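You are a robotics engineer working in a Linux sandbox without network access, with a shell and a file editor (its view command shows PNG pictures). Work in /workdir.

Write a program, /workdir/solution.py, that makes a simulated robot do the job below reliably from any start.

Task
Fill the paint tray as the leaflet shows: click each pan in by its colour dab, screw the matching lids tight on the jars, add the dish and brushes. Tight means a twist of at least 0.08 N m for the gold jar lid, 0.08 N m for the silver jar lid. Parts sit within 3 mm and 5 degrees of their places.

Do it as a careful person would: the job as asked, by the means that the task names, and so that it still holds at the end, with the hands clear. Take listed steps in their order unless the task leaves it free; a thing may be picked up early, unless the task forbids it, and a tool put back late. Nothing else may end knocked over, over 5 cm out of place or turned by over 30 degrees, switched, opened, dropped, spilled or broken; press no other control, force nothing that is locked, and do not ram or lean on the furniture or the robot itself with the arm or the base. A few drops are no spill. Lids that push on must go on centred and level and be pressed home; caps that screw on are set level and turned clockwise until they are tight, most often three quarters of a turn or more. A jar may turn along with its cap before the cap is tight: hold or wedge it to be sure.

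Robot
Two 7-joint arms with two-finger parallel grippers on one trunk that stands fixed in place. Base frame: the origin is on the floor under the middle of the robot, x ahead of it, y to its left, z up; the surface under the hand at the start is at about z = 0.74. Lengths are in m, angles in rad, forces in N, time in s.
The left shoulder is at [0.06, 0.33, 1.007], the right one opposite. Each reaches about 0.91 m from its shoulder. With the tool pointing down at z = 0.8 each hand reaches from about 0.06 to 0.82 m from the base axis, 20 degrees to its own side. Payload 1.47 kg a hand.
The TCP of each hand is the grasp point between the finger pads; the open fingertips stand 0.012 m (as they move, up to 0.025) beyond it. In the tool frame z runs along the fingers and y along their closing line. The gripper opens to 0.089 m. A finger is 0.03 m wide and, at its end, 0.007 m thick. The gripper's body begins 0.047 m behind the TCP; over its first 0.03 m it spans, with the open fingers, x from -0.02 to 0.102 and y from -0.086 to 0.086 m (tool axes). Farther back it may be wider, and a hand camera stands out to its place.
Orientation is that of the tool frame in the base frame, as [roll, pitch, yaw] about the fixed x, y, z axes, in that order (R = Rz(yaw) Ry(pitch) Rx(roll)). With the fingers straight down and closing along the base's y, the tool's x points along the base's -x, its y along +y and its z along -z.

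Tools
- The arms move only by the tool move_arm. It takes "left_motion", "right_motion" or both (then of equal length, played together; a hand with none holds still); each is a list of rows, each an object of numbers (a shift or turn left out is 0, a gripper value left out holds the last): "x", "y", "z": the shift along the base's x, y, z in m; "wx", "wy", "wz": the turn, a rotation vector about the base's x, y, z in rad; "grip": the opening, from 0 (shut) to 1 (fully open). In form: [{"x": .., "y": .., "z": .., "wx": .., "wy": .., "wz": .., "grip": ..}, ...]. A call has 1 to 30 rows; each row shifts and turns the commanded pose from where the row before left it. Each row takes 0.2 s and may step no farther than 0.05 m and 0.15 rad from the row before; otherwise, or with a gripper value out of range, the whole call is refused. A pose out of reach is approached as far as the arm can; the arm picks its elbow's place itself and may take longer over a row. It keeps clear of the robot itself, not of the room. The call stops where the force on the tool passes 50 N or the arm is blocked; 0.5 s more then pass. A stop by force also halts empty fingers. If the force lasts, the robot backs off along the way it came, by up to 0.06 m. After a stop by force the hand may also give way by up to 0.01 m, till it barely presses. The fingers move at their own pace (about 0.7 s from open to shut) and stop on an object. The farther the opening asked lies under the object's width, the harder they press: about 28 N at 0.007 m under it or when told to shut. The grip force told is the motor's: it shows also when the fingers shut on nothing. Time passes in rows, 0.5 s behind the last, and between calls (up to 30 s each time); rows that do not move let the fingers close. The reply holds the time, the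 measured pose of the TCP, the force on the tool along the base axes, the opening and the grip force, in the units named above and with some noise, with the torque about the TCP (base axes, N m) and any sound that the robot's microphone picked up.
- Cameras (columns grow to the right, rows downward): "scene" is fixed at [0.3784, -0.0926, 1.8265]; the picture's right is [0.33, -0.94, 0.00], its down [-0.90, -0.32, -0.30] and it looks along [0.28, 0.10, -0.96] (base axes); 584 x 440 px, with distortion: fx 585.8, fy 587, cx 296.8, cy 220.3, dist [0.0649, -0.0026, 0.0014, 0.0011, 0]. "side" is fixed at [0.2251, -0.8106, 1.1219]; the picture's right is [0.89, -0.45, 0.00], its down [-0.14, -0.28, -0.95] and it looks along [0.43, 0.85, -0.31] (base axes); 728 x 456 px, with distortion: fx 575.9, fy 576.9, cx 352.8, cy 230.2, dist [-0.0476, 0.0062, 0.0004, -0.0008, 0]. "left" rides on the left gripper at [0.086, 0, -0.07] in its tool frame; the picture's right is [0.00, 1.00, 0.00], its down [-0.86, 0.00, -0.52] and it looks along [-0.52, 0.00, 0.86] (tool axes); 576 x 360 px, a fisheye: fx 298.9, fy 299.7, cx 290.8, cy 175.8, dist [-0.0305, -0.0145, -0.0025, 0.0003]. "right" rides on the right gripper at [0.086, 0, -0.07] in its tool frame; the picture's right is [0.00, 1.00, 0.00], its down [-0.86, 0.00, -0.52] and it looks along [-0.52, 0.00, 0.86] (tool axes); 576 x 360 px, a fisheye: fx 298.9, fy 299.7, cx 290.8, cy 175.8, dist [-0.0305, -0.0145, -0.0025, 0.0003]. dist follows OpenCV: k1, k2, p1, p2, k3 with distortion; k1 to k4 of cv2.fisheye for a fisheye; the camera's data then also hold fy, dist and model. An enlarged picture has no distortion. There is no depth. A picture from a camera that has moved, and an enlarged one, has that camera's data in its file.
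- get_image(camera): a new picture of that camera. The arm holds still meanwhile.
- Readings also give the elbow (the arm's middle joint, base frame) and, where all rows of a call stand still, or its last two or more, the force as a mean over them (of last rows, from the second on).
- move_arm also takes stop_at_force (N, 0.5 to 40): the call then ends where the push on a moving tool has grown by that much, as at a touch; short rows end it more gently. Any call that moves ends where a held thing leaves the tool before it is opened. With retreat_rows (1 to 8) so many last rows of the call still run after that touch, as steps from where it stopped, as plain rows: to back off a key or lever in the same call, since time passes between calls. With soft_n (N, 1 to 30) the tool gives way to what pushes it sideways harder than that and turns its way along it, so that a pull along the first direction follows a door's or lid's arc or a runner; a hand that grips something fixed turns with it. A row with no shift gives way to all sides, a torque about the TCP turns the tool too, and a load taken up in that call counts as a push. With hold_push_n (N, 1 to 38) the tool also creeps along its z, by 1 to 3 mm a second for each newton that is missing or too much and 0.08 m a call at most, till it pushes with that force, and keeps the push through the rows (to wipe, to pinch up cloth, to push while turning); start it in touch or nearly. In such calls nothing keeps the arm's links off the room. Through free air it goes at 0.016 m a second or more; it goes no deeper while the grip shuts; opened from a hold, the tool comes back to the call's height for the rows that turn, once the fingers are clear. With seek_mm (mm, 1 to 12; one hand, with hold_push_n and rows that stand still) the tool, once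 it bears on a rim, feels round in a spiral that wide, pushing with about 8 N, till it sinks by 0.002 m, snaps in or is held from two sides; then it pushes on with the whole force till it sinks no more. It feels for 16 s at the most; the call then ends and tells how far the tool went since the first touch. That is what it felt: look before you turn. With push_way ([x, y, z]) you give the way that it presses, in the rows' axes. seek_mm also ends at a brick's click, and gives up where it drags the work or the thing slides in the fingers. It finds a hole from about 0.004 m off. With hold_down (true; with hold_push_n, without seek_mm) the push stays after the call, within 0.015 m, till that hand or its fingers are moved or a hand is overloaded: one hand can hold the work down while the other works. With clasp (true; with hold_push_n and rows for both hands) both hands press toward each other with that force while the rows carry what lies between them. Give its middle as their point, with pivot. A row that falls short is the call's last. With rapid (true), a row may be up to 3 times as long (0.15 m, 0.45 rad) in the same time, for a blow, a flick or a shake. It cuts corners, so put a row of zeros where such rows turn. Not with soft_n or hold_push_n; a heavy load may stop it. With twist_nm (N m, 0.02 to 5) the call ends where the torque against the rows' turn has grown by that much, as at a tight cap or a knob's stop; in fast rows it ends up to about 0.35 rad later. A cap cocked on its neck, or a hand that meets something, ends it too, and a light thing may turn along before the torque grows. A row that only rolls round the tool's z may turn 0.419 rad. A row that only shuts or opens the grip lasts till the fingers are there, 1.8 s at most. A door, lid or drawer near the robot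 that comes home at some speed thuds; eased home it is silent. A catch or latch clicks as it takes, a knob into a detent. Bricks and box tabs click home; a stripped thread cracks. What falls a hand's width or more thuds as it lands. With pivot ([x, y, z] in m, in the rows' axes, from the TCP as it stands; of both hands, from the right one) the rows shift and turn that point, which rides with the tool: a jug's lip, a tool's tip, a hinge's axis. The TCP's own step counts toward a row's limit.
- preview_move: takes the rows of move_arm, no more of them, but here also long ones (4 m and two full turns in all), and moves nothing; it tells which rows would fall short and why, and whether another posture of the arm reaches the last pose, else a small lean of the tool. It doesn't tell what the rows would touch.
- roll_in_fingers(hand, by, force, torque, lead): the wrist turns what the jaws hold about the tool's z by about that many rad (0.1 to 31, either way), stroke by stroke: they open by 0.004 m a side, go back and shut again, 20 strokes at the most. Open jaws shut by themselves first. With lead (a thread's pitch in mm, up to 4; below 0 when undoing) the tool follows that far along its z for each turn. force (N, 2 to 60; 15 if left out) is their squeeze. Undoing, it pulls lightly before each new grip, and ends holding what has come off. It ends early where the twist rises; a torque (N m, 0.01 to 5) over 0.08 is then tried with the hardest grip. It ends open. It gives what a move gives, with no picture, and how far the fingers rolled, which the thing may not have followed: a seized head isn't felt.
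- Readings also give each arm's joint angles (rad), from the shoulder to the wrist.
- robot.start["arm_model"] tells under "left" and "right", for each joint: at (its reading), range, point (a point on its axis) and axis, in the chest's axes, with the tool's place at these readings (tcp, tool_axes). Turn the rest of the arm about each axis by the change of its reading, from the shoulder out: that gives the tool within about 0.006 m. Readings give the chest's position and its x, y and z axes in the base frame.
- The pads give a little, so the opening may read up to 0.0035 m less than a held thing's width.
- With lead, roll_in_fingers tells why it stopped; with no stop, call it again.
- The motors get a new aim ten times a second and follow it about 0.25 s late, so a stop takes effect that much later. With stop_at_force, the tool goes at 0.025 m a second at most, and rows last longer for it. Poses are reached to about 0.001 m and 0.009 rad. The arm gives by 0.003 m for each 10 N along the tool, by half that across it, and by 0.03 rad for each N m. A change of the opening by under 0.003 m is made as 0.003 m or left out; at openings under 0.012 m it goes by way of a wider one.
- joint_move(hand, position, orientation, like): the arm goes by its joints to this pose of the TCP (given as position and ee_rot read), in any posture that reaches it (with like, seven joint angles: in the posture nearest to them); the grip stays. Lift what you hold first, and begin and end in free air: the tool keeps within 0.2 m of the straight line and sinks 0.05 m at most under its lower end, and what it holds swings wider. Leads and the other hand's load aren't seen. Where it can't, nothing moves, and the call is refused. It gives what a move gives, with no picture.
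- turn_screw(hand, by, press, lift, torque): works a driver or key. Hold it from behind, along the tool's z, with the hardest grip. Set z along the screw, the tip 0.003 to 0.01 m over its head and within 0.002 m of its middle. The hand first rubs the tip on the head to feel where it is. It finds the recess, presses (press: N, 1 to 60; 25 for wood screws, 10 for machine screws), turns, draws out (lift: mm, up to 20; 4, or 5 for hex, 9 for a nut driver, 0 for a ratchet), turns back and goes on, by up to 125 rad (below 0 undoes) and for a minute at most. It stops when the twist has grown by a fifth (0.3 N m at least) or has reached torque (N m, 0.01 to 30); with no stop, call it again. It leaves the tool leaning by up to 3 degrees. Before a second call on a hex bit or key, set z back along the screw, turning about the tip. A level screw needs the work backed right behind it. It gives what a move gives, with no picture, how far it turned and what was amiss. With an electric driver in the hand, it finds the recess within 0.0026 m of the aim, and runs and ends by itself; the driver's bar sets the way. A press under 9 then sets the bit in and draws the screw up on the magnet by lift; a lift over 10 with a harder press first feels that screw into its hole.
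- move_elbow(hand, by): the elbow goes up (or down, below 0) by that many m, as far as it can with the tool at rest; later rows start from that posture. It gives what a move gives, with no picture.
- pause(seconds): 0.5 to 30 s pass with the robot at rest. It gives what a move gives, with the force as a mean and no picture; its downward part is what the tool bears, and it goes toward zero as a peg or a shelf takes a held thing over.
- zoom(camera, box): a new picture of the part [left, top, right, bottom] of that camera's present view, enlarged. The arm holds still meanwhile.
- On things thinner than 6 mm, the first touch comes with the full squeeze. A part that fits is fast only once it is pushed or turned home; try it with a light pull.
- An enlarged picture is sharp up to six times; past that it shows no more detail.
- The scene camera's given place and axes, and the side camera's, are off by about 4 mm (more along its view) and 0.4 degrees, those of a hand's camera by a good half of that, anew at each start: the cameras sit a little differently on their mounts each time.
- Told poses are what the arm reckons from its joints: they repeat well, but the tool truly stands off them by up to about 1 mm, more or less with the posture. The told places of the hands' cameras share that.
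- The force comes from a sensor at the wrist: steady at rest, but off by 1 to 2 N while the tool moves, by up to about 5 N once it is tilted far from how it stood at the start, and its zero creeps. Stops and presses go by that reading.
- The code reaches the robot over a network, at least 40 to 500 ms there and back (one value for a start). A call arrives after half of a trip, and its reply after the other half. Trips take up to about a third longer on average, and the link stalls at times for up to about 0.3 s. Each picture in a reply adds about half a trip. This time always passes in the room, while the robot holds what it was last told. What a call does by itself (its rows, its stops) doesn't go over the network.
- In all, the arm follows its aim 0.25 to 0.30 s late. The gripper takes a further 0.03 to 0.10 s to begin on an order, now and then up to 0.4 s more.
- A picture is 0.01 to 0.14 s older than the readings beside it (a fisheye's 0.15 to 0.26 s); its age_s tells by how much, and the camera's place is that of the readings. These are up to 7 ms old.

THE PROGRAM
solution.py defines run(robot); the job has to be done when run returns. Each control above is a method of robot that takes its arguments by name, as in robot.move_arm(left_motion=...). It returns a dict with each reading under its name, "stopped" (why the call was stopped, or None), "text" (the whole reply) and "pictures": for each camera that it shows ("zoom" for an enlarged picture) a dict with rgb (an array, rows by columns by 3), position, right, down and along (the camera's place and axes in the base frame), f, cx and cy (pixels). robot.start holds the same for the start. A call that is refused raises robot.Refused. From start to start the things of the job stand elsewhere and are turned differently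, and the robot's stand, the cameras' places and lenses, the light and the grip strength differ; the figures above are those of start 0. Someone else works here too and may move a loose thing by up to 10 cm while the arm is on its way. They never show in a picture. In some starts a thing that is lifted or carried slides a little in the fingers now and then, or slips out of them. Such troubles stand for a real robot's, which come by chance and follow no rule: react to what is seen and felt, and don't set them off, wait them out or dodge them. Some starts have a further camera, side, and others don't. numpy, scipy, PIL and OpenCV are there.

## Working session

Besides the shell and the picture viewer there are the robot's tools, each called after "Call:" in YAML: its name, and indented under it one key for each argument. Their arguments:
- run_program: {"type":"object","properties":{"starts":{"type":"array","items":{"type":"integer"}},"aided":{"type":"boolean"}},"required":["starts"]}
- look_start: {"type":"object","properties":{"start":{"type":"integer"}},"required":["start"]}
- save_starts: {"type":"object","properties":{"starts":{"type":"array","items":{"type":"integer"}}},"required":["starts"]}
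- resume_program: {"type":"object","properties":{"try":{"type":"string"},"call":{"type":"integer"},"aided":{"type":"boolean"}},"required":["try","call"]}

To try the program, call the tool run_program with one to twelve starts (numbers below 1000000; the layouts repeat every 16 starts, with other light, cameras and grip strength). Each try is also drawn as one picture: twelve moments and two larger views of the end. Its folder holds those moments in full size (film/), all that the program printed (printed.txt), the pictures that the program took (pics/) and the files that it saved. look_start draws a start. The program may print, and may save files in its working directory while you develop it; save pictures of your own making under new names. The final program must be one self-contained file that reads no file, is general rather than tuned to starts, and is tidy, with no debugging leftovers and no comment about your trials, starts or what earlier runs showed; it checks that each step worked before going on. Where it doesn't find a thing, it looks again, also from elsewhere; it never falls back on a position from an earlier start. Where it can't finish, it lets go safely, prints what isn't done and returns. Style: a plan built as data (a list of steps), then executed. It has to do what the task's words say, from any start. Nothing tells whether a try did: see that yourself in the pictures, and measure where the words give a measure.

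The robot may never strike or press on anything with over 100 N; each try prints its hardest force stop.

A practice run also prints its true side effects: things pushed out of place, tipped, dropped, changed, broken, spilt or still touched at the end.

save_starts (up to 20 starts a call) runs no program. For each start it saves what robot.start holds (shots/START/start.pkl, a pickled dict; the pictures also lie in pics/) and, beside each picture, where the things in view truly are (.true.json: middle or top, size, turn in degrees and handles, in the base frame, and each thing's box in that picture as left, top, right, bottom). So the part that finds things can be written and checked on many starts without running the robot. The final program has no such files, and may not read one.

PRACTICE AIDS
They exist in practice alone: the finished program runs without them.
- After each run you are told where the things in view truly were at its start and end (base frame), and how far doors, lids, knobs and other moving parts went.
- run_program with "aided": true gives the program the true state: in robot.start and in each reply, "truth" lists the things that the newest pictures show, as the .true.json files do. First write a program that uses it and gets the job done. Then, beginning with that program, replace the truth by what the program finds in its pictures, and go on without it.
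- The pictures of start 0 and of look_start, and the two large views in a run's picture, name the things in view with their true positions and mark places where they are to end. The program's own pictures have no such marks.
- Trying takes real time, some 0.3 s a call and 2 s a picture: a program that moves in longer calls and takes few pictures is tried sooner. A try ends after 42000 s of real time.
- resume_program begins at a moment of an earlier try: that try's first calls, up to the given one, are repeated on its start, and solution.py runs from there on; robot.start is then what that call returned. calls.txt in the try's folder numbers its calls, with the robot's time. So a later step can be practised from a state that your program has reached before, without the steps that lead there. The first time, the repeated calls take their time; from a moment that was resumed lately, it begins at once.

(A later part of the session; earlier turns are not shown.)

```bash
cd /workdir; cat src/a_geom.py src/b_view.py src/c_models.py
```

```text
from collections import Counter, namedtuple
from functools import lru_cache

import cv2
import numpy as np
from scipy import ndimage
from scipy.optimize import least_squares, linear_sum_assignment
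from scipy.spatial import ConvexHull
from scipy.spatial.transform import Rotation as Rot

MM = 0.001
TABLE = 0.74
UP = np.array([0.0, 0.0, 1.0])
FREE = np.eye(6)  # ways to move a model: along its x, y and z, and about them
LEVEL = FREE[[0, 1, 5]]


# ---------------------------------------------------------------- geometry

def wrap(angle, period=2 * np.pi):
    return (angle + period / 2) % period - period / 2


def heading(angle):
    return np.array([np.cos(angle), np.sin(angle), 0.0])


def unit(vector):
    return vector / (np.linalg.norm(vector) + 1e-12)


def grid(*lines):
    """All combinations of some rows of numbers."""
    return np.stack(np.meshgrid(*lines, indexing="ij"), -1).reshape(-1, len(lines))


class Pose:
    """A rigid placement: rotation matrix R and origin p."""

    def __init__(self, p=(0, 0, 0), R=np.eye(3)):
        self.p, self.R = np.array(p, float), np.array(R, float)

    @staticmethod
    def flat(x, y, z, yaw=0.0):
        c, s = np.cos(yaw), np.sin(yaw)
        return Pose((x, y, z), [[c, -s, 0], [s, c, 0], [0, 0, 1]])

    @staticmethod
    def twist(v):
        return Pose(v[:3], Rot.from_rotvec(v[3:]).as_matrix())

    def __mul__(self, other):
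        return Pose(self(other.p), self.R @ other.R)

    def __call__(self, points):
        return np.asarray(points) @ self.R.T + self.p

    def inv(self):
        return Pose(-self.p @ self.R, self.R.T)

    def shifted(self, shift):
        return Pose(self.p + shift, self.R)

    def at_level(self, z):
        return Pose((*self.p[:2], z), self.R)

    @property
    def yaw(self):
        return np.arctan2(self.R[1, 0], self.R[0, 0])

    @property
    def lean(self):
        return np.arccos(np.clip(self.R[2, 2], -1, 1))


def prism(outline, *levels):
    """Corners (m) of an upright convex body, from its outline and heights in mm."""
    return np.array([[x, y, z] for z in levels for x, y in outline], float) * MM


def rect(x, y, sx, sy, radius=0.0):
    """Outline of a rectangle, with rounded corners if a radius is given."""
    arcs = np.radians([0, 22.5, 45, 67.5, 90]) if radius else [0.0]
    return [(x + i * (sx / 2 - radius) + radius * np.cos(a + k * np.pi / 2),
             y + j * (sy / 2 - radius) + radius * np.sin(a + k * np.pi / 2))
            for k, (i, j) in enumerate([(1, 1), (-1, 1), (-1, -1), (1, -1)]) for a in arcs]


def circle(diameter):
    return [(diameter / 2 * np.cos(a), diameter / 2 * np.sin(a)) for a in np.arange(48) * np.pi / 24]


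def frame(x, y, sx, sy, wall, *levels):
    """Four walls round an opening of sx by sy."""
    return [prism(rect(x + k * (sx + wall) / 2, y, wall, sy + 2 * wall), *levels) for k in (-1, 1)] + \
           [prism(rect(x, y + k * (sy + wall) / 2, sx + 2 * wall, wall), *levels) for k in (-1, 1)]


def hull(points):
    """Indices of the convex hull of points in a plane, counter-clockwise."""
    return cv2.convexHull((points[:, :2] / MM).astype(np.float32), returnPoints=False)[:, 0]


def outside(polygon, points):
    """How far each point lies outside a convex counter-clockwise polygon (below 0: inside)."""
    edge = np.roll(polygon, -1, 0) - polygon
    normal = np.c_[edge[:, 1], -edge[:, 0]] / (np.hypot(*edge.T)[:, None] + 1e-12)
    return (points[:, :2] @ normal.T - (polygon * normal).sum(1)).max(1)


def footprint(points):
    return points[hull(points), :2]


class Solid:
    """A convex body that a hand has to keep clear of."""

    def __init__(self, corners):
        self.corners = corners
        self.planes = np.unique(ConvexHull(corners).equations.round(6), axis=0)

    def distances(self, points):
        return (points @ self.planes[:, :3].T + self.planes[:, 3]).max(1)

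    def clearance(self, points):
        """How far the nearest of some points is from the body (below 0: inside it)."""
        return self.distances(points).min()


class Blocks:
    """A body made of boxes that lie along its axes."""

    def __init__(self, bodies):
        self.low, self.high = np.array([b.min(0) for b in bodies]), np.array([b.max(0) for b in bodies])

    def clearance(self, points, within=0.1):
        near = np.maximum(self.low - points.max(0), points.min(0) - self.high).max(1) < within
        gaps = np.maximum(self.low[near] - points[:, None], points[:, None] - self.high[near])
        return gaps.max(2).min(initial=within)


# ---------------------------------------------------------------- pictures

EDGE_STRENGTH = 0.6


class View:
    """A picture with its camera; `blind` lists convex bodies that hide part of it."""

    def __init__(self, picture, mount=Pose(), blind=()):
        self.data = picture
        self.rgb = np.asarray(picture["rgb"], np.float32)
        self.smooth = cv2.GaussianBlur(self.rgb, (0, 0), 0.9)
        axes = np.array([picture["right"], picture["down"], picture["along"]], float).T
        self.told = Pose(picture["position"], Rot.from_matrix(axes).as_matrix())
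        self.camera = self.told * mount
        self.blind = list(blind)
        self.tool = None  # the pose of the hand that took the picture, if one did

    def project(self, points, camera=None):
        data = self.data
        q = (camera or self.camera).inv()(points)
        a = q[..., :2] / np.maximum(q[..., 2:], 1e-3)
        r = np.linalg.norm(a, axis=-1, keepdims=True) + 1e-12
        if data.get("model") == "fisheye":
            k, t = data["dist"], np.arctan(r)
            a = a / r * t * (1 + k[0] * t ** 2 + k[1] * t ** 4 + k[2] * t ** 6 + k[3] * t ** 8)
        elif data.get("dist") is not None:
            k, r2 = data["dist"], np.minimum(r, 1.2) ** 2
            shear = 2 * (a @ [k[3], k[2]])[..., None]
            a = a * (1 + k[0] * r2 + k[1] * r2 ** 2 + k[4] * r2 ** 3 + shear) + r2 * [k[3], k[2]]
        return a * [data["f"], data.get("fy", data["f"])] + [data["cx"], data["cy"]]

    def contains(self, uv, margin=2):
        h, w = self.rgb.shape[:2]
        return (uv >= margin).all(-1) & (uv[..., 0] < w - 1 - margin) & (uv[..., 1] < h - 1 - margin)

    def read(self, uv, sharp=False):
        grid = uv.reshape(len(uv), -1, 2).astype(np.float32)
        values = cv2.remap(self.rgb if sharp else self.smooth, grid[..., 0], grid[..., 1],
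                           cv2.INTER_LINEAR, borderMode=cv2.BORDER_REPLICATE)
        return values.reshape(*uv.shape[:-1], 3)

    def cast(self, points, level=TABLE):
        """Where the lines of sight through points meet a level plane."""
        eye = self.camera.p
        return eye[:2] + (points[:, :2] - eye[:2]) * (eye[2] - level) / np.maximum(eye[2] - points[:, 2:], 2 * MM)

    def lift(self, spot, level):
        """The point at a level on the line of sight through a spot."""
        return np.r_[self.cast(spot[None], level)[0], level]

    def crop(self, point, radius):
        """The part of the picture within so many pixels of a point."""
        u, v = np.clip(self.project(point).astype(int) - radius, 0, np.array(self.rgb.shape[1::-1]) - 2 * radius)
        data = dict(self.data, rgb=self.rgb[v:v + 2 * radius, u:u + 2 * radius],
                    cx=self.data["cx"] - u, cy=self.data["cy"] - v)
        return View(data, self.told.inv() * self.camera, self.blind)

    def hidden(self, points, bodies, margin):
        spots, covered = self.cast(points), np.zeros(len(points), bool)
        for body in bodies:
            covered |= outside(footprint(self.cast(body)), spots) < margin
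        return covered

    def colour(self, points):
        """Median colour of the points that are in view."""
        uv = self.project(points)
        uv = uv[self.contains(uv) & ~self.hidden(points, self.blind, 0.0)]
        return np.median(self.read(uv), 0) if len(uv) else np.full(3, np.nan)


class Part:
    """A convex piece of a model. Parts of one group merge into one outline; seen from above,
    parts of a higher group lie in front of those of a lower one, and behind them from below."""

    def __init__(self, corners, group=0, dark=False, weight=1.0):
        self.corners, self.group, self.dark, self.weight = corners, group, dark, weight
        self.flat = np.ptp(corners[:, 2]) < MM


class Outline:
    """Points on the visible outlines of a model, and the edges that a picture shows near them."""

    def __init__(self, view, parts, pose, hide=(), step=1.5 * MM):
        self.view = view
        side = np.sign(pose.inv()(view.camera.p)[2] - parts[0].corners[:, 2].mean())
        parts = [part for part in parts if not (part.flat and part.group * side < 0)]
        spots = [view.cast(pose(part.corners)) for part in parts]
        rings = [hull(s) for s in spots]
        points, tangents, owner = [], [], []
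        for k, (part, ring) in enumerate(zip(parts, rings)):
            a, b = part.corners[ring], part.corners[np.roll(ring, -1)]
            ends = np.r_[0, np.cumsum(np.linalg.norm(b - a, axis=1))]
            at = np.arange(step / 2, ends[-1], step)
            i = np.searchsorted(ends, at) - 1
            t = (at - ends[i]) / (ends[i + 1] - ends[i])
            points.append(a[i] + (b - a)[i] * t[:, None])
            tangents.append((b - a)[i] / (ends[i + 1] - ends[i])[:, None])
            owner.append(np.full(len(i), k))
        points, tangents, owner = np.vstack(points), np.vstack(tangents), np.concatenate(owner)
        world = pose(points)
        spot = view.cast(world)
        along = view.cast(pose(points + tangents * 0.1 * MM)) - spot
        beside = spot + np.c_[along[:, 1], -along[:, 0]] / (np.hypot(*along.T)[:, None] + 1e-12) * 0.5 * MM
        group = np.array([part.group * side for part in parts])[owner]
        keep = view.contains(view.project(world), 6) & ~view.hidden(world, [*view.blind, *hide], 1.2 * MM)
        keep &= np.array([part.weight > 0 for part in parts])[owner]
        for k, part in enumerate(parts):
            test = keep & (owner != k) & (group <= part.group * side)
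            keep[test] = outside(spots[k][rings[k]], beside[test]) > 0.2 * MM
        self.points, self.tangents = points[keep], tangents[keep]
        self.dark = np.array([part.dark for part in parts])[owner[keep]]
        self.weight = np.array([part.weight for part in parts])[owner[keep]]

    def place(self, pose):
        """Pixels of the points, the outward normals there, and the pixels to a metre along these."""
        world = pose(self.points)
        uv = self.view.project(world)
        along = self.view.project(pose(self.points + self.tangents * 0.1 * MM)) - uv
        along /= np.hypot(*along.T)[:, None] + 1e-12
        scale = self.view.data["f"] / np.linalg.norm(world - self.view.camera.p, axis=1)
        return uv, np.c_[-along[:, 1], along[:, 0]], scale

    def slopes(self, uv, normal, reach):
        """Edge strength at each pixel from -reach to reach along the normals."""
        line = uv[:, None] + normal[:, None] * np.arange(-reach - 1, reach + 2)[:, None]
        side = np.c_[normal[:, 1], -normal[:, 0]][:, None]
        profile = sum(self.view.read(line + side * k) for k in (-1.5, 0, 1.5)) / 3
        slope = (profile[:, 2:] - profile[:, :-2]) / (profile[:, 1:-1].mean(2, keepdims=True) + 25) ** 0.5
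        return np.where(self.dark[:, None], np.maximum(slope.mean(2), 0), np.sqrt((slope ** 2).mean(2)))

    def match(self, pose, reach):
        """Finds the best edge within reach (m) of each point."""
        uv, self.normal, self.scale = self.place(pose)
        n = max(2, int(round(reach * np.median(self.scale)))) + 1
        slope = self.slopes(uv, self.normal, n)
        peak = (slope[:, 1:-1] >= slope[:, :-2]) & (slope[:, 1:-1] > slope[:, 2:])
        near = np.exp(-0.7 * (np.arange(1 - n, n) / n) ** 2)
        i = (np.sqrt(slope[:, 1:-1]) * peak * near).argmax(1) + 1
        row = np.arange(len(uv))
        before, top, after = slope[row, i - 1], slope[row, i], slope[row, i + 1]
        offset = i - n + np.clip((after - before) / (2 * np.maximum(2 * top - before - after, 1e-6)), -0.5, 0.5)
        self.edge = uv + self.normal * offset[:, None]
        self.strength = np.clip(top / EDGE_STRENGTH - 0.4, 0, 1) * peak[row, i - 1]

    def errors(self, pose, camera=None):
        """Distance (m) of each point from its edge."""
        uv = self.view.project(pose(self.points), camera)
        return ((uv - self.edge) * self.normal).sum(1) / self.scale

    def confirmed(self, pose, within=0.35 * MM):
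        """Which points lie on an edge."""
        return (np.abs(self.errors(pose)) < np.maximum(within, 0.9 / self.scale)) & (self.strength > 0.2)


def settle(residuals, start, spread, stiffness=None, rounds=4):
    """Robust least squares; residuals(x) gives errors and weights, stiffness holds x near zero."""
    x = np.array(start, float)
    hold = np.diag(np.zeros(len(x)) + 1e-9 if stiffness is None else np.square(stiffness))
    for _ in range(rounds):
        error, weight = residuals(x)
        slope = np.array([(residuals(x + d)[0] - error) / 1e-6 for d in np.eye(len(x)) * 1e-6]).T
        weight = weight / (1 + (error / spread) ** 2) ** 2
        x -= np.linalg.solve(slope.T @ (slope * weight[:, None]) + hold, slope.T @ (error * weight) + hold @ x)
    return x


def fit(views, parts, pose, free=LEVEL, reaches=(3, 1.5, 0.8, 0.5), hide=(), step=1.5 * MM):
    """Lays a model on one or more views by moving it in its free ways.
    Returns the pose and the share of the outline that the views bear out."""
    x = np.zeros(len(free))

    def residuals(x):
        trial = pose * Pose.twist(x @ free)
        return (np.concatenate([outline.errors(trial) for outline in outlines]),
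                np.concatenate([outline.strength * outline.weight for outline in outlines]))

    for reach in reaches:
        found = pose * Pose.twist(x @ free)
        outlines = [Outline(view, parts, found, hide, step) for view in (views if isinstance(views, list) else [views])]
        outlines = [outline for outline in outlines if len(outline.points) >= 12]
        if not outlines:
            return pose, 0.0
        for outline in outlines:
            outline.match(found, reach * MM)
        x = settle(residuals, x, max(reach * MM * 0.7, 1.0 / np.median(outlines[0].scale)), np.full(len(free), 1e-3))
    found = pose * Pose.twist(x @ free)
    return found, float(np.average(np.concatenate([outline.confirmed(found) for outline in outlines]),
                                   weights=np.concatenate([outline.weight for outline in outlines])))


def search(view, parts, pose, span, pitch, turns=(0.0,), hide=(), count=300):
    """The pose, on a level grid round the given one, whose outline lies best on the picture's edges."""
    scale = view.data["f"] / np.linalg.norm(pose.p - view.camera.p)
    blur = max(0.6, 0.55 * pitch * scale)
    soft = cv2.GaussianBlur(view.rgb, (0, 0), blur)
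    gain = (blur + 0.8) / (soft.mean(2, keepdims=True) + 25) ** 0.5
    gx, gy = (cv2.Sobel(soft, cv2.CV_32F, dx, 1 - dx, ksize=1) * gain for dx in (1, 0))
    tensor = np.dstack([(gx * gx).mean(2), 2 * (gx * gy).mean(2), (gy * gy).mean(2)])
    signed = np.dstack([gx.mean(2), gy.mean(2)])
    line = np.arange(-round(span / pitch), round(span / pitch) + 1) * pitch
    shifts = np.array([(x, y, 0) for x in line for y in line])
    best = (-1.0, pose)
    for turn in turns:
        trial = pose * Pose.flat(0, 0, 0, turn)
        outline = Outline(view, parts, trial, hide)
        if len(outline.points) < 12:
            continue
        some = slice(None, None, max(1, len(outline.points) // count))
        nx, ny = outline.place(trial)[1][some].T
        uv = view.project(trial(outline.points[some]) + shifts[:, None]).astype(np.float32)
        t, s = (cv2.remap(m, uv[..., 0], uv[..., 1], cv2.INTER_LINEAR) for m in (tensor, signed))
        any_way = np.sqrt(np.maximum(t[..., 0] * nx * nx + t[..., 1] * nx * ny + t[..., 2] * ny * ny, 0))
        slope = np.where(outline.dark[some], s[..., 0] * nx + s[..., 1] * ny, any_way)
        score = np.average(np.tanh(slope / (4 * EDGE_STRENGTH)), 1, outline.weight[some])
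        best = max(best, (score.max(), trial.shifted(shifts[score.argmax()])), key=lambda b: b[0])
    return best[1], best[0]


# ---------------------------------------------------------------- the things

def rod(*stations):
    """Corners of a round body that lies along x, 5 mm up, from (x, diameter) pairs in mm."""
    return np.array([[x, d / 2 * np.cos(a), 5 + d / 2 * np.sin(a)]
                     for x, d in stations for a in np.arange(16) * np.pi / 8]) * MM


# The tray's frame lies on its floor, in its middle, with x to the right and y up as in the leaflet.
FLOOR = 16 * MM
WELLS = [(-121.9 + 26 * k, y) for y in (48.0, -5.95) for k in range(6)]
DABS = [(x, 76.8 if y > 0 else -31.5) for x, y in WELLS]
SOCKETS = {"gold": (55.05, 48.0), "silver": (118.0, 48.0)}
DISH_FRAME = (98.0, -39.95)
CRADLES = [(-49.9, -50.0), (-49.9, -79.9)]
TRAY_BODY = prism(rect(0, 0, 310, 200), -16, 8)
BRUSH_REST, PAN_RIM = 11 * MM, 10.2 * MM


def tray_parts():
    solid = frame(0, 0, 295.8, 186, 7.1, 0, 8) + frame(*DISH_FRAME, 61.55, 45.5, 2.85, 0, 3.8)
    for x, y in WELLS:
        solid += [prism(rect(x + k * 13, y, 6.05, 36.4), 0, 2.25) for k in ((-1, 1) if x == WELLS[0][0] else (1,))]
    for x, y in (np.mean(WELLS[:6], 0), np.mean(WELLS[6:], 0)):
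        solid += [prism(rect(x, y + k * 16.85, 162, 2.75), 0, 2.25) for k in (-1, 1)]
    for x, y in SOCKETS.values():
        solid += frame(x, y, 39.25, 39.25, 3.85, 0, 9.8)
    solid += [prism(rect(x, -65, 4.65, 53.4), 0, 13.4) for x in (-129.4, 29.6)]
    for x, y in [(x + k * 26, y) for x, y in CRADLES for k in (-1, 1)]:
        solid += [prism(rect(x, y, 7.8, 23.5), 0, 6.3)]
        solid += [prism(rect(x, y + k * 8.83, 7.8, 5.85), 0, 13.5) for k in (-1, 1)]
    return [Part(corners, 1, dark=True) for corners in solid] + \
           [Part(corners, 1, weight=0) for corners in frame(0, 0, 304, 194, 6, 0, 8)] + \
           [Part(prism(rect(x, y, 21.05, 11.7, 3.5), 0), 0, dark=True) for x, y in DABS]


TRAY = tray_parts()
TRAY_BLOCKS = Blocks([part.corners for part in TRAY if not part.flat] + [prism(rect(0, 0, 310, 200), -16, 0)])


class Kind:
    """A kind of loose part, with its origin in the middle of its underside. Sizes are in mm."""

    def __init__(self, parts, size, turns, tips, face, core):
        self.parts = parts
        self.size = np.array(size) * MM
        self.middle = self.size[2] / 2 * UP
        self.turns = turns  # how many turns about its upright axis leave it looking the same
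        self.round = turns > 4
        self.free = LEVEL[:2] if self.round else LEVEL
        self.tips = tips * MM  # height of the fingertips above its underside when it is held
        self.face = prism(grid((-5, -2, 2, 5), (-8, -4, 0, 4, 8)), face)  # where its colour shows
        self.core = grid(*(np.linspace(*ends, 9) for ends in core)) * MM  # what the fingers can pinch
        self.corners = np.vstack([part.corners for part in parts])
        self.solid = Solid(self.corners)
        cloud = grid(*(np.linspace(a, b, 15) for a, b in zip(self.corners.min(0), self.corners.max(0))))
        self.skin = np.vstack([self.corners, cloud[np.abs(self.solid.distances(cloud)) < 0.7 * MM]])


PAN = Kind([Part(prism(rect(0, 0, 19, 29.8, 0.8), 0, 10.2)),
            Part(prism(rect(0, 0, 16.7, 27.6), 10.5), 1), Part(prism(rect(0, 0, 19, 29.8, 0.8), 0), -1)],
           size=(19, 30, 11), turns=2, tips=4.2, face=10.5, core=((-9, 9), (-14, 14), (0.5, 9.5)))
JAR = Kind([Part(np.vstack([prism(rect(0, 0, 37.6, 37.6, 3.2), 1.6, 23.3), prism(rect(0, 0, 34.4, 34.4, 2), 0, 24.9)])),
            Part(np.vstack([prism(circle(30.55), 32.3), prism(circle(29.6), 24.9)]), 1),
            Part(prism(circle(24.05), 34.2), 2), Part(prism(rect(0, 0, 36, 36, 2.6), 0.5), -1, weight=0.5)],
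           size=(38, 38, 34), turns=4, tips=12.5, face=34.2, core=((-15, 15), (-15, 15), (2, 23)))
LID = Kind([Part(prism(circle(35.8), 0, 12.55)), Part(prism(circle(35.7), 12.55), 1),
            Part(prism(circle(35.8), 0), -1), Part(prism(circle(31), 0), -2)],
           size=(36, 36, 12.6), turns=12, tips=3.0, face=12.55, core=((-4, 4), (-4, 4), (0.5, 12)))
DISH = Kind([Part(np.vstack([prism(rect(0, 0, 59.9, 43.8, 5.7), 2, 15), prism(rect(0, 0, 56.9, 40.8, 5.7), 0),
                             prism(rect(0, 0, 58.4, 42.3, 5.7), 16)])),
             Part(prism(rect(0, 0, 54.4, 38.3, 3.6), 15.5), 1, weight=0.5),
             Part(prism(rect(0, 0, 58.4, 42.3, 5.7), 0.6), -1, weight=0.5)],
            size=(60, 44, 16), turns=2, tips=6.5, face=3, core=((-24, 24), (-16, 16), (2, 15)))
BRUSH = Kind([Part(rod((-75, 5.8), (-72, 9.1), (30.3, 10.2))), Part(rod((30.3, 10), (54.8, 7.9))),
              Part(rod((54.8, 7.6), (59.8, 8.1), (74.8, 1.5))),
              Part(rod((30.3, 10))[3:6], 1, weight=4), Part(rod((54.8, 7.9))[3:6], 1, weight=4)],
             size=(150, 10, 10), turns=1, tips=2.5, face=10, core=((-48, 40), (-1, 1), (3.5, 5.5)))
```

```bash
cd /workdir; cat src/d_arm.py src/e_survey.py
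```

```text
# ---------------------------------------------------------------- the arms

class Trouble(Exception):
    """A step did not go as planned."""


FLIP = np.diag([1.0, -1.0, -1.0])
TIP = 24.8 * MM  # from the TCP to the fingertips, with the jaws half open or less
JAWS = 88.8 * MM
REACH = 0.638  # from shoulder to wrist, a little short of the stretched arm
UPPER_ARM, FOREARM, WRIST_BACK, WRIST_ASIDE = 0.298, 0.35, 0.247, 0.076
ROLL_LIMIT = 2.45
EYE = Pose((85.7 * MM, 0, -70 * MM), Rot.from_euler("zy", [np.pi / 2, -0.5434]).as_matrix())  # a hand's camera on its tool


def tool_pose(tips, yaw, lean=(0, 0, 0)):
    """The TCP pose with the fingertips at a point, the camera toward yaw, leant by a rotation vector."""
    R = Rot.from_rotvec(lean).as_matrix() @ Pose.flat(0, 0, 0, yaw).R @ FLIP
    return Pose(np.asarray(tips) - TIP * R[:, 2], R)


def yaw_and_lean(R):
    axis = np.cross(-UP, R[:, 2])
    lean = axis / (np.linalg.norm(axis) + 1e-12) * np.arctan2(np.linalg.norm(axis), -R[2, 2])
    return Pose(R=Rot.from_rotvec(-lean).as_matrix() @ R).yaw, lean


def finger_bodies(width):
    """The two fingers in the tool's frame."""
    inner = width / MM / 2
    tip = TIP / MM - 12.5 * max(0.0, (inner - 15) / 29.4) ** 2
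    return [np.vstack([prism(rect(0, k * (inner + 3.5), 30, 7), tip), prism(rect(0, k * (inner + 9), 32, 18), tip - 42)])
            for k in (-1, 1)]


@lru_cache(maxsize=None)
def hand_points(width, slack):
    """Points over the gripper's body and its fingers, from a width to a slack beyond, in the tool's frame."""
    inner = width / MM / 2
    fingers = [(x, k * (inner + share * (slack / MM + 7 + back / 4)), TIP / MM - back) for back in (0, 4, 9, 15, 23, 33, 45)
               for x in range(-15, 16, 5 if back else 3) for k in (-1, 1) for share in np.linspace(0, 1, 3 if back else 5)]
    body = [grid((-20, 10, 40, 70, 102), np.linspace(-86, 86, 9), (-47, -77)), grid([118], (-25, 0, 25), [-65]),
            grid([-47], range(-45, 46, 18), range(-77, -180, -20))]
    return np.vstack([fingers, *body]) * MM


def on_approach(tool, level):
    """The pose at a level from which a hand comes down on a pose without sweeping its fingers sideways."""
    way = UP - tool.R[:, 1] * tool.R[2, 1]
    return tool.shifted(way * (level - tool.p[2]) / way[2])


class Arm:
    """One arm: keeps the commanded pose, moves along straight lines, and takes pictures."""

    def __init__(self, link, side):
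        self.link, self.side = link, side
        start = link.robot.start
        model = start["arm_model"][side]
        self.shoulder = np.array(start["chest position"]) + model["point"][0]
        self.base_sign, self.roll_sign = np.sign(model["axis"][0][2]), np.sign(model["axis"][6][2])
        self.lens = View(start["pictures"][side] if side in start["pictures"] else link.picture(side))
        self.offsets = []  # of the tool's readings from the places told with its pictures
        self.mount = None  # how the camera truly sits against its told place
        self.tangled = False  # whether a move has failed since the arm was last in its plain posture
        self.resume(anew=True)

    def reading(self, name):
        return self.link.reply[f"{self.side}_{name}"]

    @property
    def pose(self):
        return Pose(self.reading("position"), Rot.from_euler("xyz", self.reading("ee_rot")).as_matrix())

    @property
    def width(self):
        return self.reading("gripper_width")

    def bearing(self, point):
        return np.arctan2(*(point - self.shoulder)[1::-1])

    def roll_at(self, pose):
        """The hand's turn from the posture in which its camera faces away from the shoulder."""
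        return wrap(yaw_and_lean(pose.R)[0] - self.bearing(pose.p))

    def reaches(self, pose, spare=0.0):
        span = pose(-WRIST_BACK * UP) - self.shoulder
        along = span @ pose.R[:, 2]
        stretch = np.hypot(along, np.sqrt(span @ span - along ** 2) - WRIST_ASIDE)
        return stretch < REACH - spare and np.hypot(*span[:2]) > 0.22 and abs(self.roll_at(pose)) < ROLL_LIMIT

    def straightens(self, pose):
        """Whether a pose has the hand about in line with the forearm, or past that: there the arm swings wide."""
        span = pose(-WRIST_BACK * UP) - self.shoulder
        length = np.linalg.norm(span)
        bend = np.arccos(np.clip((length ** 2 + FOREARM ** 2 - UPPER_ARM ** 2) / (2 * length * FOREARM), -1, 1))
        out, aside, up = pose.R[:, 2] @ Pose.flat(0, 0, 0, np.arctan2(span[1], span[0])).R
        return np.arctan2(out, -up) > np.arccos(-span[2] / length) - bend - 0.25 and abs(aside) < 0.62

    def resume(self, anew=False):
        """Takes the measured pose for the commanded one; anew, also the wrist's turn."""
        self.aim = self.pose
        near = self.roll_sign * self.reading("joint angles")[6] if anew else self.roll
        self.roll = near + wrap(self.roll_at(self.aim) - near)

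    def rows_to(self, goal, speed):
        """Rows along a straight line, turning the way that keeps the wrist off its stop."""
        start, first = self.aim, self.roll
        last = self.roll_at(goal)
        if abs(wrap(last - first)) < 0.2:
            last = first + wrap(last - first)
        lean0, lean1 = yaw_and_lean(start.R)[1], yaw_and_lean(goal.R)[1]
        count = int(max(np.linalg.norm(goal.p - start.p) / (0.2 * speed), abs(last - first) / 0.14)) + 1
        while True:
            rows, before = [], start
            for t in np.arange(1, count + 1) / count:
                p = start.p + (goal.p - start.p) * t
                R = tool_pose(p, self.bearing(p) + first + (last - first) * t, lean0 + (lean1 - lean0) * t).R
                rows.append(np.r_[p - before.p, Rot.from_matrix(R @ before.R.T).as_rotvec()])
                before = Pose(p, R)
            if np.linalg.norm(np.array(rows)[:, 3:], axis=1).max() < 0.148:
                break
            count += 1
        self.aim, self.roll = goal, last
        return [dict(zip(("x", "y", "z", "wx", "wy", "wz"), map(float, row))) for row in rows]

    def send(self, rows, **options):
        """Plays rows; returns why they were stopped, if they were."""
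        for k in range(0, len(rows), 30):
            stopped = self.link.call("move_arm", **{f"{self.side}_motion": rows[k:k + 30]}, **options)["stopped"]
            if stopped and "left the tool" in stopped:
                self.resume()
                raise Trouble(f"it slipped out of the {self.side} hand")
            if stopped:
                return stopped
        return None

    def move(self, *goals, opening=None, speed=0.2):
        """Goes through poses in free air, and back again if the arm falls short of the last."""
        turning_point, first = goals[-2] if len(goals) > 1 else self.aim, self.roll
        rows = [row for goal in goals for row in self.rows_to(goal, speed)]
        if opening is not None:
            rows[0]["grip"] = min(1.0, opening / JAWS)
        stopped = self.send(rows + [{"x": 0.0}])
        miss = self.pose.p - self.aim.p
        turn = Rot.from_matrix(self.pose.R @ self.aim.R.T).as_rotvec()
        if stopped or np.linalg.norm(miss) > 6 * MM or np.linalg.norm(turn) > 0.05:
            self.roll = (first + self.roll) / 2
            self.resume()
            if not stopped:
                self.send(self.rows_to(turning_point, speed))
                self.resume()
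            self.tangled = True
            raise Trouble(f"the {self.side} hand did not arrive ({stopped or 'it fell short'})")
        self.aim = Pose(self.aim.p + 0.25 * miss, Rot.from_rotvec(0.25 * turn).as_matrix() @ self.aim.R)

    def travel(self, goal, level, **options):
        """Goes up to a level, and then over to above a pose."""
        self.move(self.aim.at_level(max(level, self.aim.p[2])), goal.at_level(max(level, goal.p[2])), **options)

    def unwind(self):
        """Brings the arm back to its plain posture, elbow up, if its joints have wound away from that."""
        joints = self.reading("joint angles")
        if self.tangled or max(abs(joints[0] - self.base_sign * self.bearing(self.pose.p)), abs(joints[2]), abs(joints[4])) > 1.7:
            ready = tool_pose([0.48, 0.8 * self.shoulder[1], TABLE + 0.17], 0.0)
            for goal in (self.aim.at_level(ready.p[2]), Pose(ready.p, self.aim.R)):
                self.send(self.rows_to(goal, 0.2))
                self.resume()
            self.link.call("joint_move", hand=self.side, position=ready.p.tolist(), orientation=[np.pi, 0.0, 0.0],
                           like=[0.0, 0.0, 0.0, 2.0, 0.0, 1.1, 0.0])
            self.resume(anew=True)
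            self.tangled = False

    def rise(self, height):
        """Goes straight up from where the hand is, also out of a push."""
        stopped = self.send(self.rows_to(self.aim.shifted(height * UP), 0.1) + [{"x": 0.0}])
        self.resume()
        if stopped:
            raise Trouble(f"the {self.side} hand was stopped on its way up ({stopped})")

    def feel(self, goal, force, speed=0.02):
        """Goes toward a pose until the tool pushes with a force; tells whether it did."""
        way = goal.p - self.aim.p
        stopped = self.send(self.rows_to(goal, speed), stop_at_force=force)
        if stopped:
            way /= np.linalg.norm(way)
            self.aim = self.aim.shifted(way * (way @ (self.pose.p - self.aim.p)))
        return bool(stopped)

    def press(self, forces, done):
        """From a touch, presses straight down with each of some forces in turn until done() holds.
        The arm is springy and would also push outward, so its aim leans toward the shoulder."""
        start, depth = self.aim, 9 * MM
        outward = (start.p - self.shoulder) * [1, 1, 0]
        way, aside = -UP - 0.3 * outward / (outward @ outward), np.zeros(3)
        for force in (*forces, None):
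            stopped = self.send(self.rows_to(start.shifted(depth * way + aside), 0.03) + [{"x": 0.0}] * 2)
            felt = np.array(self.reading("ft_force"))
            if stopped:
                return self.resume()
            if done() or force is None:
                break
            aside += felt * [1, 1, 0] / 4000
            depth = min(depth * force / max(felt[2], 1.0), depth + 15 * MM)
        self.send(self.rows_to(start, 0.05))

    def jaws(self, opening):
        self.send([{"grip": float(np.clip(opening / JAWS, 0, 1))}])
        return self.width

    def look(self, at, spread=0.42):
        """An enlarged picture that reaches `spread` rad to each side of a point."""
        height, width = self.lens.rgb.shape[:2]
        half = min(int(spread * self.lens.data["f"]), height // 2 - 1)
        u, v = np.clip(self.lens.project(at, self.pose * EYE), half, [width - half, height - half]).astype(int)
        picture = self.link.picture(self.side, [int(u - half), int(v - half), int(u + half), int(v + half)])
        self.offsets.append(self.pose(EYE.p) - picture["position"])
        view = View(dict(picture, position=picture["position"] + np.mean(self.offsets, 0)), self.mount or Pose())
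        view.tool = view.told * EYE.inv()
        view.blind = [view.tool(body) for body in finger_bodies(self.width)]
        return view


class Link:
    """The robot, with its latest readings."""

    def __init__(self, robot):
        self.robot, self.reply = robot, robot.start
        self.heard = ""  # the sounds picked up since this was last cleared

    def ask(self, name, **arguments):
        try:
            reply = getattr(self.robot, name)(**arguments)
        except self.robot.Refused as refusal:
            raise Trouble(f"{name} was refused: {refusal}") from None
        self.heard += " ".join(line for line in reply["text"].splitlines() if "heard" in line)
        return reply

    def call(self, name, **arguments):
        self.reply = self.ask(name, **arguments)
        return self.reply

    def picture(self, camera, box=None):
        if box is None:
            return self.ask("get_image", camera=camera)["pictures"][camera]
        return self.ask("zoom", camera=camera, box=box)["pictures"]["zoom"]


# ---------------------------------------------------------------- the survey

AREA = (0.26, 1.0, -0.78, 0.68)  # the part of the table that is surveyed: x from, to, y from, to
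Sighting = namedtuple("Sighting", "kind pose score")


def level_grid(level, pitch=MM):
    """Points of the surveyed area, laid out as seen from above with x up."""
    y, x = np.meshgrid(np.arange(AREA[3], AREA[2], -pitch), np.arange(AREA[1], AREA[0], -pitch))
    return np.dstack([x, y, np.full_like(x, level)])


def top_view(link, camera, tiles, mount=Pose()):
    """Joins enlarged pictures into one view of the table, straight down at a millimetre a pixel."""
    whole, points = View(link.picture(camera), mount), level_grid(TABLE)
    uv = whole.project(points)
    seen = whole.contains(uv)
    rgb = whole.read(uv, sharp=True) * seen[..., None]
    low, high = uv[seen].min(0), uv[seen].max(0)
    counts = np.maximum(1, np.round((high - low) / np.sqrt(np.prod(high - low) / tiles))).astype(int)
    for cell in np.ndindex(*counts):
        first, last = low + (high - low) / counts * cell, low + (high - low) / counts * (np.array(cell) + 1)
        inside = seen & (uv >= first).all(2) & (uv <= last).all(2)
        if inside.mean() > 0.01:
            tile = View(link.picture(camera, [int(v) for v in (*(first - 2), *(last + 3))]), mount)
            sharp = tile.read(tile.project(points), sharp=True)[inside]
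            rgb[inside] = sharp * np.median((rgb[inside] + 1) / (sharp + 1), 0)
    eye = whole.camera.p
    return View(dict(rgb=rgb, position=eye, right=(0, -1, 0), down=(-1, 0, 0), along=(0, 0, -1),
                     f=(eye[2] - TABLE) / MM, cx=(AREA[3] - eye[1]) / MM, cy=(AREA[1] - eye[0]) / MM))


def tint(rgb, base=12):
    """Colour without its brightness, and the brightness, both logarithmic."""
    level = np.log(np.asarray(rgb) + base)
    return level - level.mean(-1, keepdims=True), level.mean(-1, keepdims=True)


def colour_gap(a, b):
    (hue_a, light_a), (hue_b, light_b) = tint(a, 45), tint(b, 45)
    return np.sqrt(((hue_a - hue_b) ** 2).sum(-1) + 0.3 * ((light_a - light_b) ** 2).sum(-1))


def foreground(view):
    """Where an overview does not show bare table."""
    seen = ndimage.minimum_filter(view.rgb.max(2), 9) > 0
    hue, light = tint(view.smooth)
    looks = np.dstack([hue, 0.15 * light])
    wood = np.median(looks[seen], 0)
    bare = (seen & (np.linalg.norm(hue - wood[:3], axis=2) < 0.16)).astype(np.float32)
    total, weight = (cv2.blur(cv2.blur(m, (61, 61)), (61, 61)) for m in (looks * bare[..., None], bare))
    local = (total + 1e-3 * wood) / (weight[..., None] + 1e-3)
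    mask = (seen & (np.linalg.norm(looks - local, axis=2) > 0.11)).astype(np.uint8)
    return cv2.morphologyEx(mask, cv2.MORPH_CLOSE, np.ones((4, 4), np.uint8))


def fringe(view):
    """Where an overview ends."""
    return ndimage.minimum_filter(view.rgb.max(2), 31, mode="constant") == 0


def silhouette(view, bodies, margin=0):
    """Mask of the pixels that convex bodies cover, grown by a margin in pixels."""
    mask = np.zeros(view.rgb.shape[:2], np.uint8)
    for body in bodies:
        ring = cv2.convexHull(view.project(body).round().astype(np.int32))
        cv2.fillConvexPoly(mask, ring, 1)
        if margin:
            cv2.polylines(mask, [ring], True, 1, 2 * margin)
    return mask


def find_tray(view):
    """The tray's pose, by its pattern of light floor and dark walls, and how well it fits."""
    pitch = 3 * MM
    pattern = np.ones((200, 310), np.float32)
    for part in TRAY:
        cv2.fillConvexPoly(pattern, cv2.convexHull((part.corners[:, :2] / MM * [1, -1] + [155, 100]).astype(np.int32)), 0)
    pattern = cv2.resize(pattern, (103, 67), interpolation=cv2.INTER_AREA)
    points = level_grid(TABLE + FLOOR, pitch)
    blue = cv2.GaussianBlur(view.read(view.project(points))[..., 2], (0, 0), 0.7)
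    size, best = int(np.hypot(*blue.shape)), (-1.0, None)
    for degrees in range(0, 360, 3):
        turn = cv2.getRotationMatrix2D((blue.shape[1] / 2, blue.shape[0] / 2), -degrees, 1)
        turn[:, 2] += (size - np.array(blue.shape[::-1])) / 2
        scores = cv2.matchTemplate(cv2.warpAffine(blue, turn, (size, size)), pattern - pattern.mean(), cv2.TM_CCORR)
        _, score, _, (u, v) = cv2.minMaxLoc(scores)
        if score > best[0]:
            u, v = cv2.invertAffineTransform(turn) @ [u + 51, v + 33, 1]
            best = (score, Pose.flat(*(points[0, 0] - pitch * np.array([v, u, 0])), np.radians(degrees - 90)))
    return fit(view, TRAY, best[1], reaches=(4, 2, 1))


def find_brushes(view, allowed):
    """Poses of the brushes in a part of an overview, found by their long blue handles."""
    hue = tint(view.smooth)[0]
    labels, _ = ndimage.label((hue[..., 2] - hue[..., 0] > 0.25) & allowed)
    points, found = level_grid(TABLE), []
    for k, window in enumerate(ndimage.find_objects(labels)):
        spots = points[window][labels[window] == k + 1]
        if len(spots) < 300 or np.hypot(*labels[window].shape) < 70:
            continue
        middle = view.lift(spots.mean(0), TABLE + BRUSH_REST + 5 * MM) - 5 * MM * UP
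        spread, axes = np.linalg.eigh(np.cov(spots[:, :2].T))
        if spread[0] < (6 * MM) ** 2:
            yaw = np.arctan2(axes[1, 1], axes[0, 1])
            ways = [Pose.flat(*(middle + 22 * MM * heading(a)), a) for a in (yaw, yaw + np.pi)]
            ways = [search(view.crop(way.p, 110), BRUSH.parts, way, 5 * MM, MM) for way in ways]
            pose, support = fit(view, BRUSH.parts, max(ways, key=lambda way: way[1])[0], reaches=(2, 1))
            if support > 0.4:
                found.append(pose)
    return found


def find_rest(brushes):
    """The plate and the two bars of the brush rest, if two brushes lie on it side by side."""
    if len(brushes) != 2 or np.abs((brushes[0].inv() * brushes[1]).p * [8, 1, 0]).max() > 0.06:
        return {}
    shapes = {"rest": prism(rect(0, 0, 130, 32), -11, -4),
              "first bar": prism(rect(-26, 0, 9, 26), -11, 8), "second bar": prism(rect(26, 0, 9, 26), -11, 8)}
    return {name: np.vstack([pose(shape) for pose in brushes]) for name, shape in shapes.items()}


def explain(view, mask, spot, kinds, level=TABLE):
    """The part that best accounts for the foreground round a spot."""
    near, best = view.crop(spot, 75), Sighting(None, None, 0.0)
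    corner = np.round([view.data["cy"] - near.data["cy"], view.data["cx"] - near.data["cx"]]).astype(int)
    patch = mask[corner[0]:, corner[1]:][:near.rgb.shape[0], :near.rgb.shape[1]]
    for kind in kinds:
        guess = Pose(view.lift(spot, level + kind.size[2] / 2) - kind.size[2] / 2 * UP)
        turns = [0.0] if kind.round else np.arange(0, 2 * np.pi / kind.turns - 0.01, np.radians(12))
        pose = search(near, kind.parts, guess, 9 * MM, 1.5 * MM, turns, count=60)[0]
        pose = fit(near, kind.parts, pose, kind.free, (2, 1), step=MM)[0]
        edges = search(near, kind.parts, pose, 0, MM)[1]
        bodies = [pose(part.corners) for part in kind.parts]
        inner = silhouette(near, bodies) > 0
        ring = silhouette(near, bodies, 6) > silhouette(near, bodies, 2)
        if inner.any() and ring.any():
            score = min(1.0, edges / 0.6) * patch[inner].mean() * (1 - patch[ring].mean())
            best = max(best, Sighting(kind, pose, score), key=lambda sighting: sighting.score)
    return best


def find_leaflet(outline):
    """The leaflet's body, from its outline in an overview: it leans back from its lower edge."""
    ring = cv2.approxPolyDP((outline / MM).astype(np.float32), 5, True)[:, 0] * MM
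    k = (np.roll(ring, -1, 0) - ring)[:, 1].argmin()
    left, right = ring[k], ring[(k + 1) % len(ring)]
    foot = Pose.flat(*(left + right) / 2, TABLE, np.arctan2(*(right - left)[::-1]) + np.pi / 2)
    half = np.linalg.norm(right - left) / 2 + 0.01
    return foot([(x, y, z) for x, z in ((0, 0), (0.15, 0.28), (0.3, 0)) for y in (-half, half)])


def find_parts(view, tray):
    """Sightings of the loose parts on the table, the bodies of the fixtures, and a mask of all that lies loose."""
    points, off_tray = level_grid(TABLE), 1 - silhouette(view, [tray(TRAY_BODY)], 3)
    brushes = find_brushes(view, off_tray > 0)
    fixtures = find_rest(brushes)
    loose = foreground(view) * off_tray
    handles = silhouette(view, [pose(BRUSH.corners) for pose in brushes], 3)
    mask = loose * (1 - handles) * (1 - silhouette(view, fixtures.values(), 3))
    labels, _ = ndimage.label(mask)
    for k in np.flatnonzero(np.bincount(labels.ravel()) > 9000)[1:]:
        outline = footprint(points[labels == k])
        if outline[:, 0].min() > tray.p[0] - 0.05 and 0.3 < np.ptp(outline[:, 1]) < 0.7:
            fixtures["leaflet"] = find_leaflet(outline)
            mask *= 1 - silhouette(view, [np.c_[outline, np.full(len(outline), TABLE)]], 3)
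        mask[labels == k] = 0
    mask = ndimage.binary_fill_holes(mask).astype(np.uint8)
    found = [Sighting(BRUSH, pose, 1.0) for pose in brushes]
    todo = mask * ~fringe(view)
    for _ in range(40):
        depth = cv2.distanceTransform(todo, cv2.DIST_L2, 5)
        row, column = np.unravel_index(cv2.GaussianBlur(depth, (0, 0), 3).argmax(), depth.shape)
        width = depth[row, column] * 2 * MM
        if width < 9 * MM:
            break
        kinds = [kind for kind in (PAN, LID, JAR, DISH) if 0.4 < width / kind.size[:2].min() < 2]
        sighting = explain(view, mask, points[row, column], kinds)
        cv2.circle(todo, (int(column), int(row)), int(0.75 * width / MM), 0, -1)
        if sighting.score > 0.4:
            found.append(sighting)
            todo *= 1 - silhouette(view, [sighting.pose(sighting.kind.corners)], 3)
    return found, fixtures, mask | loose * handles
```

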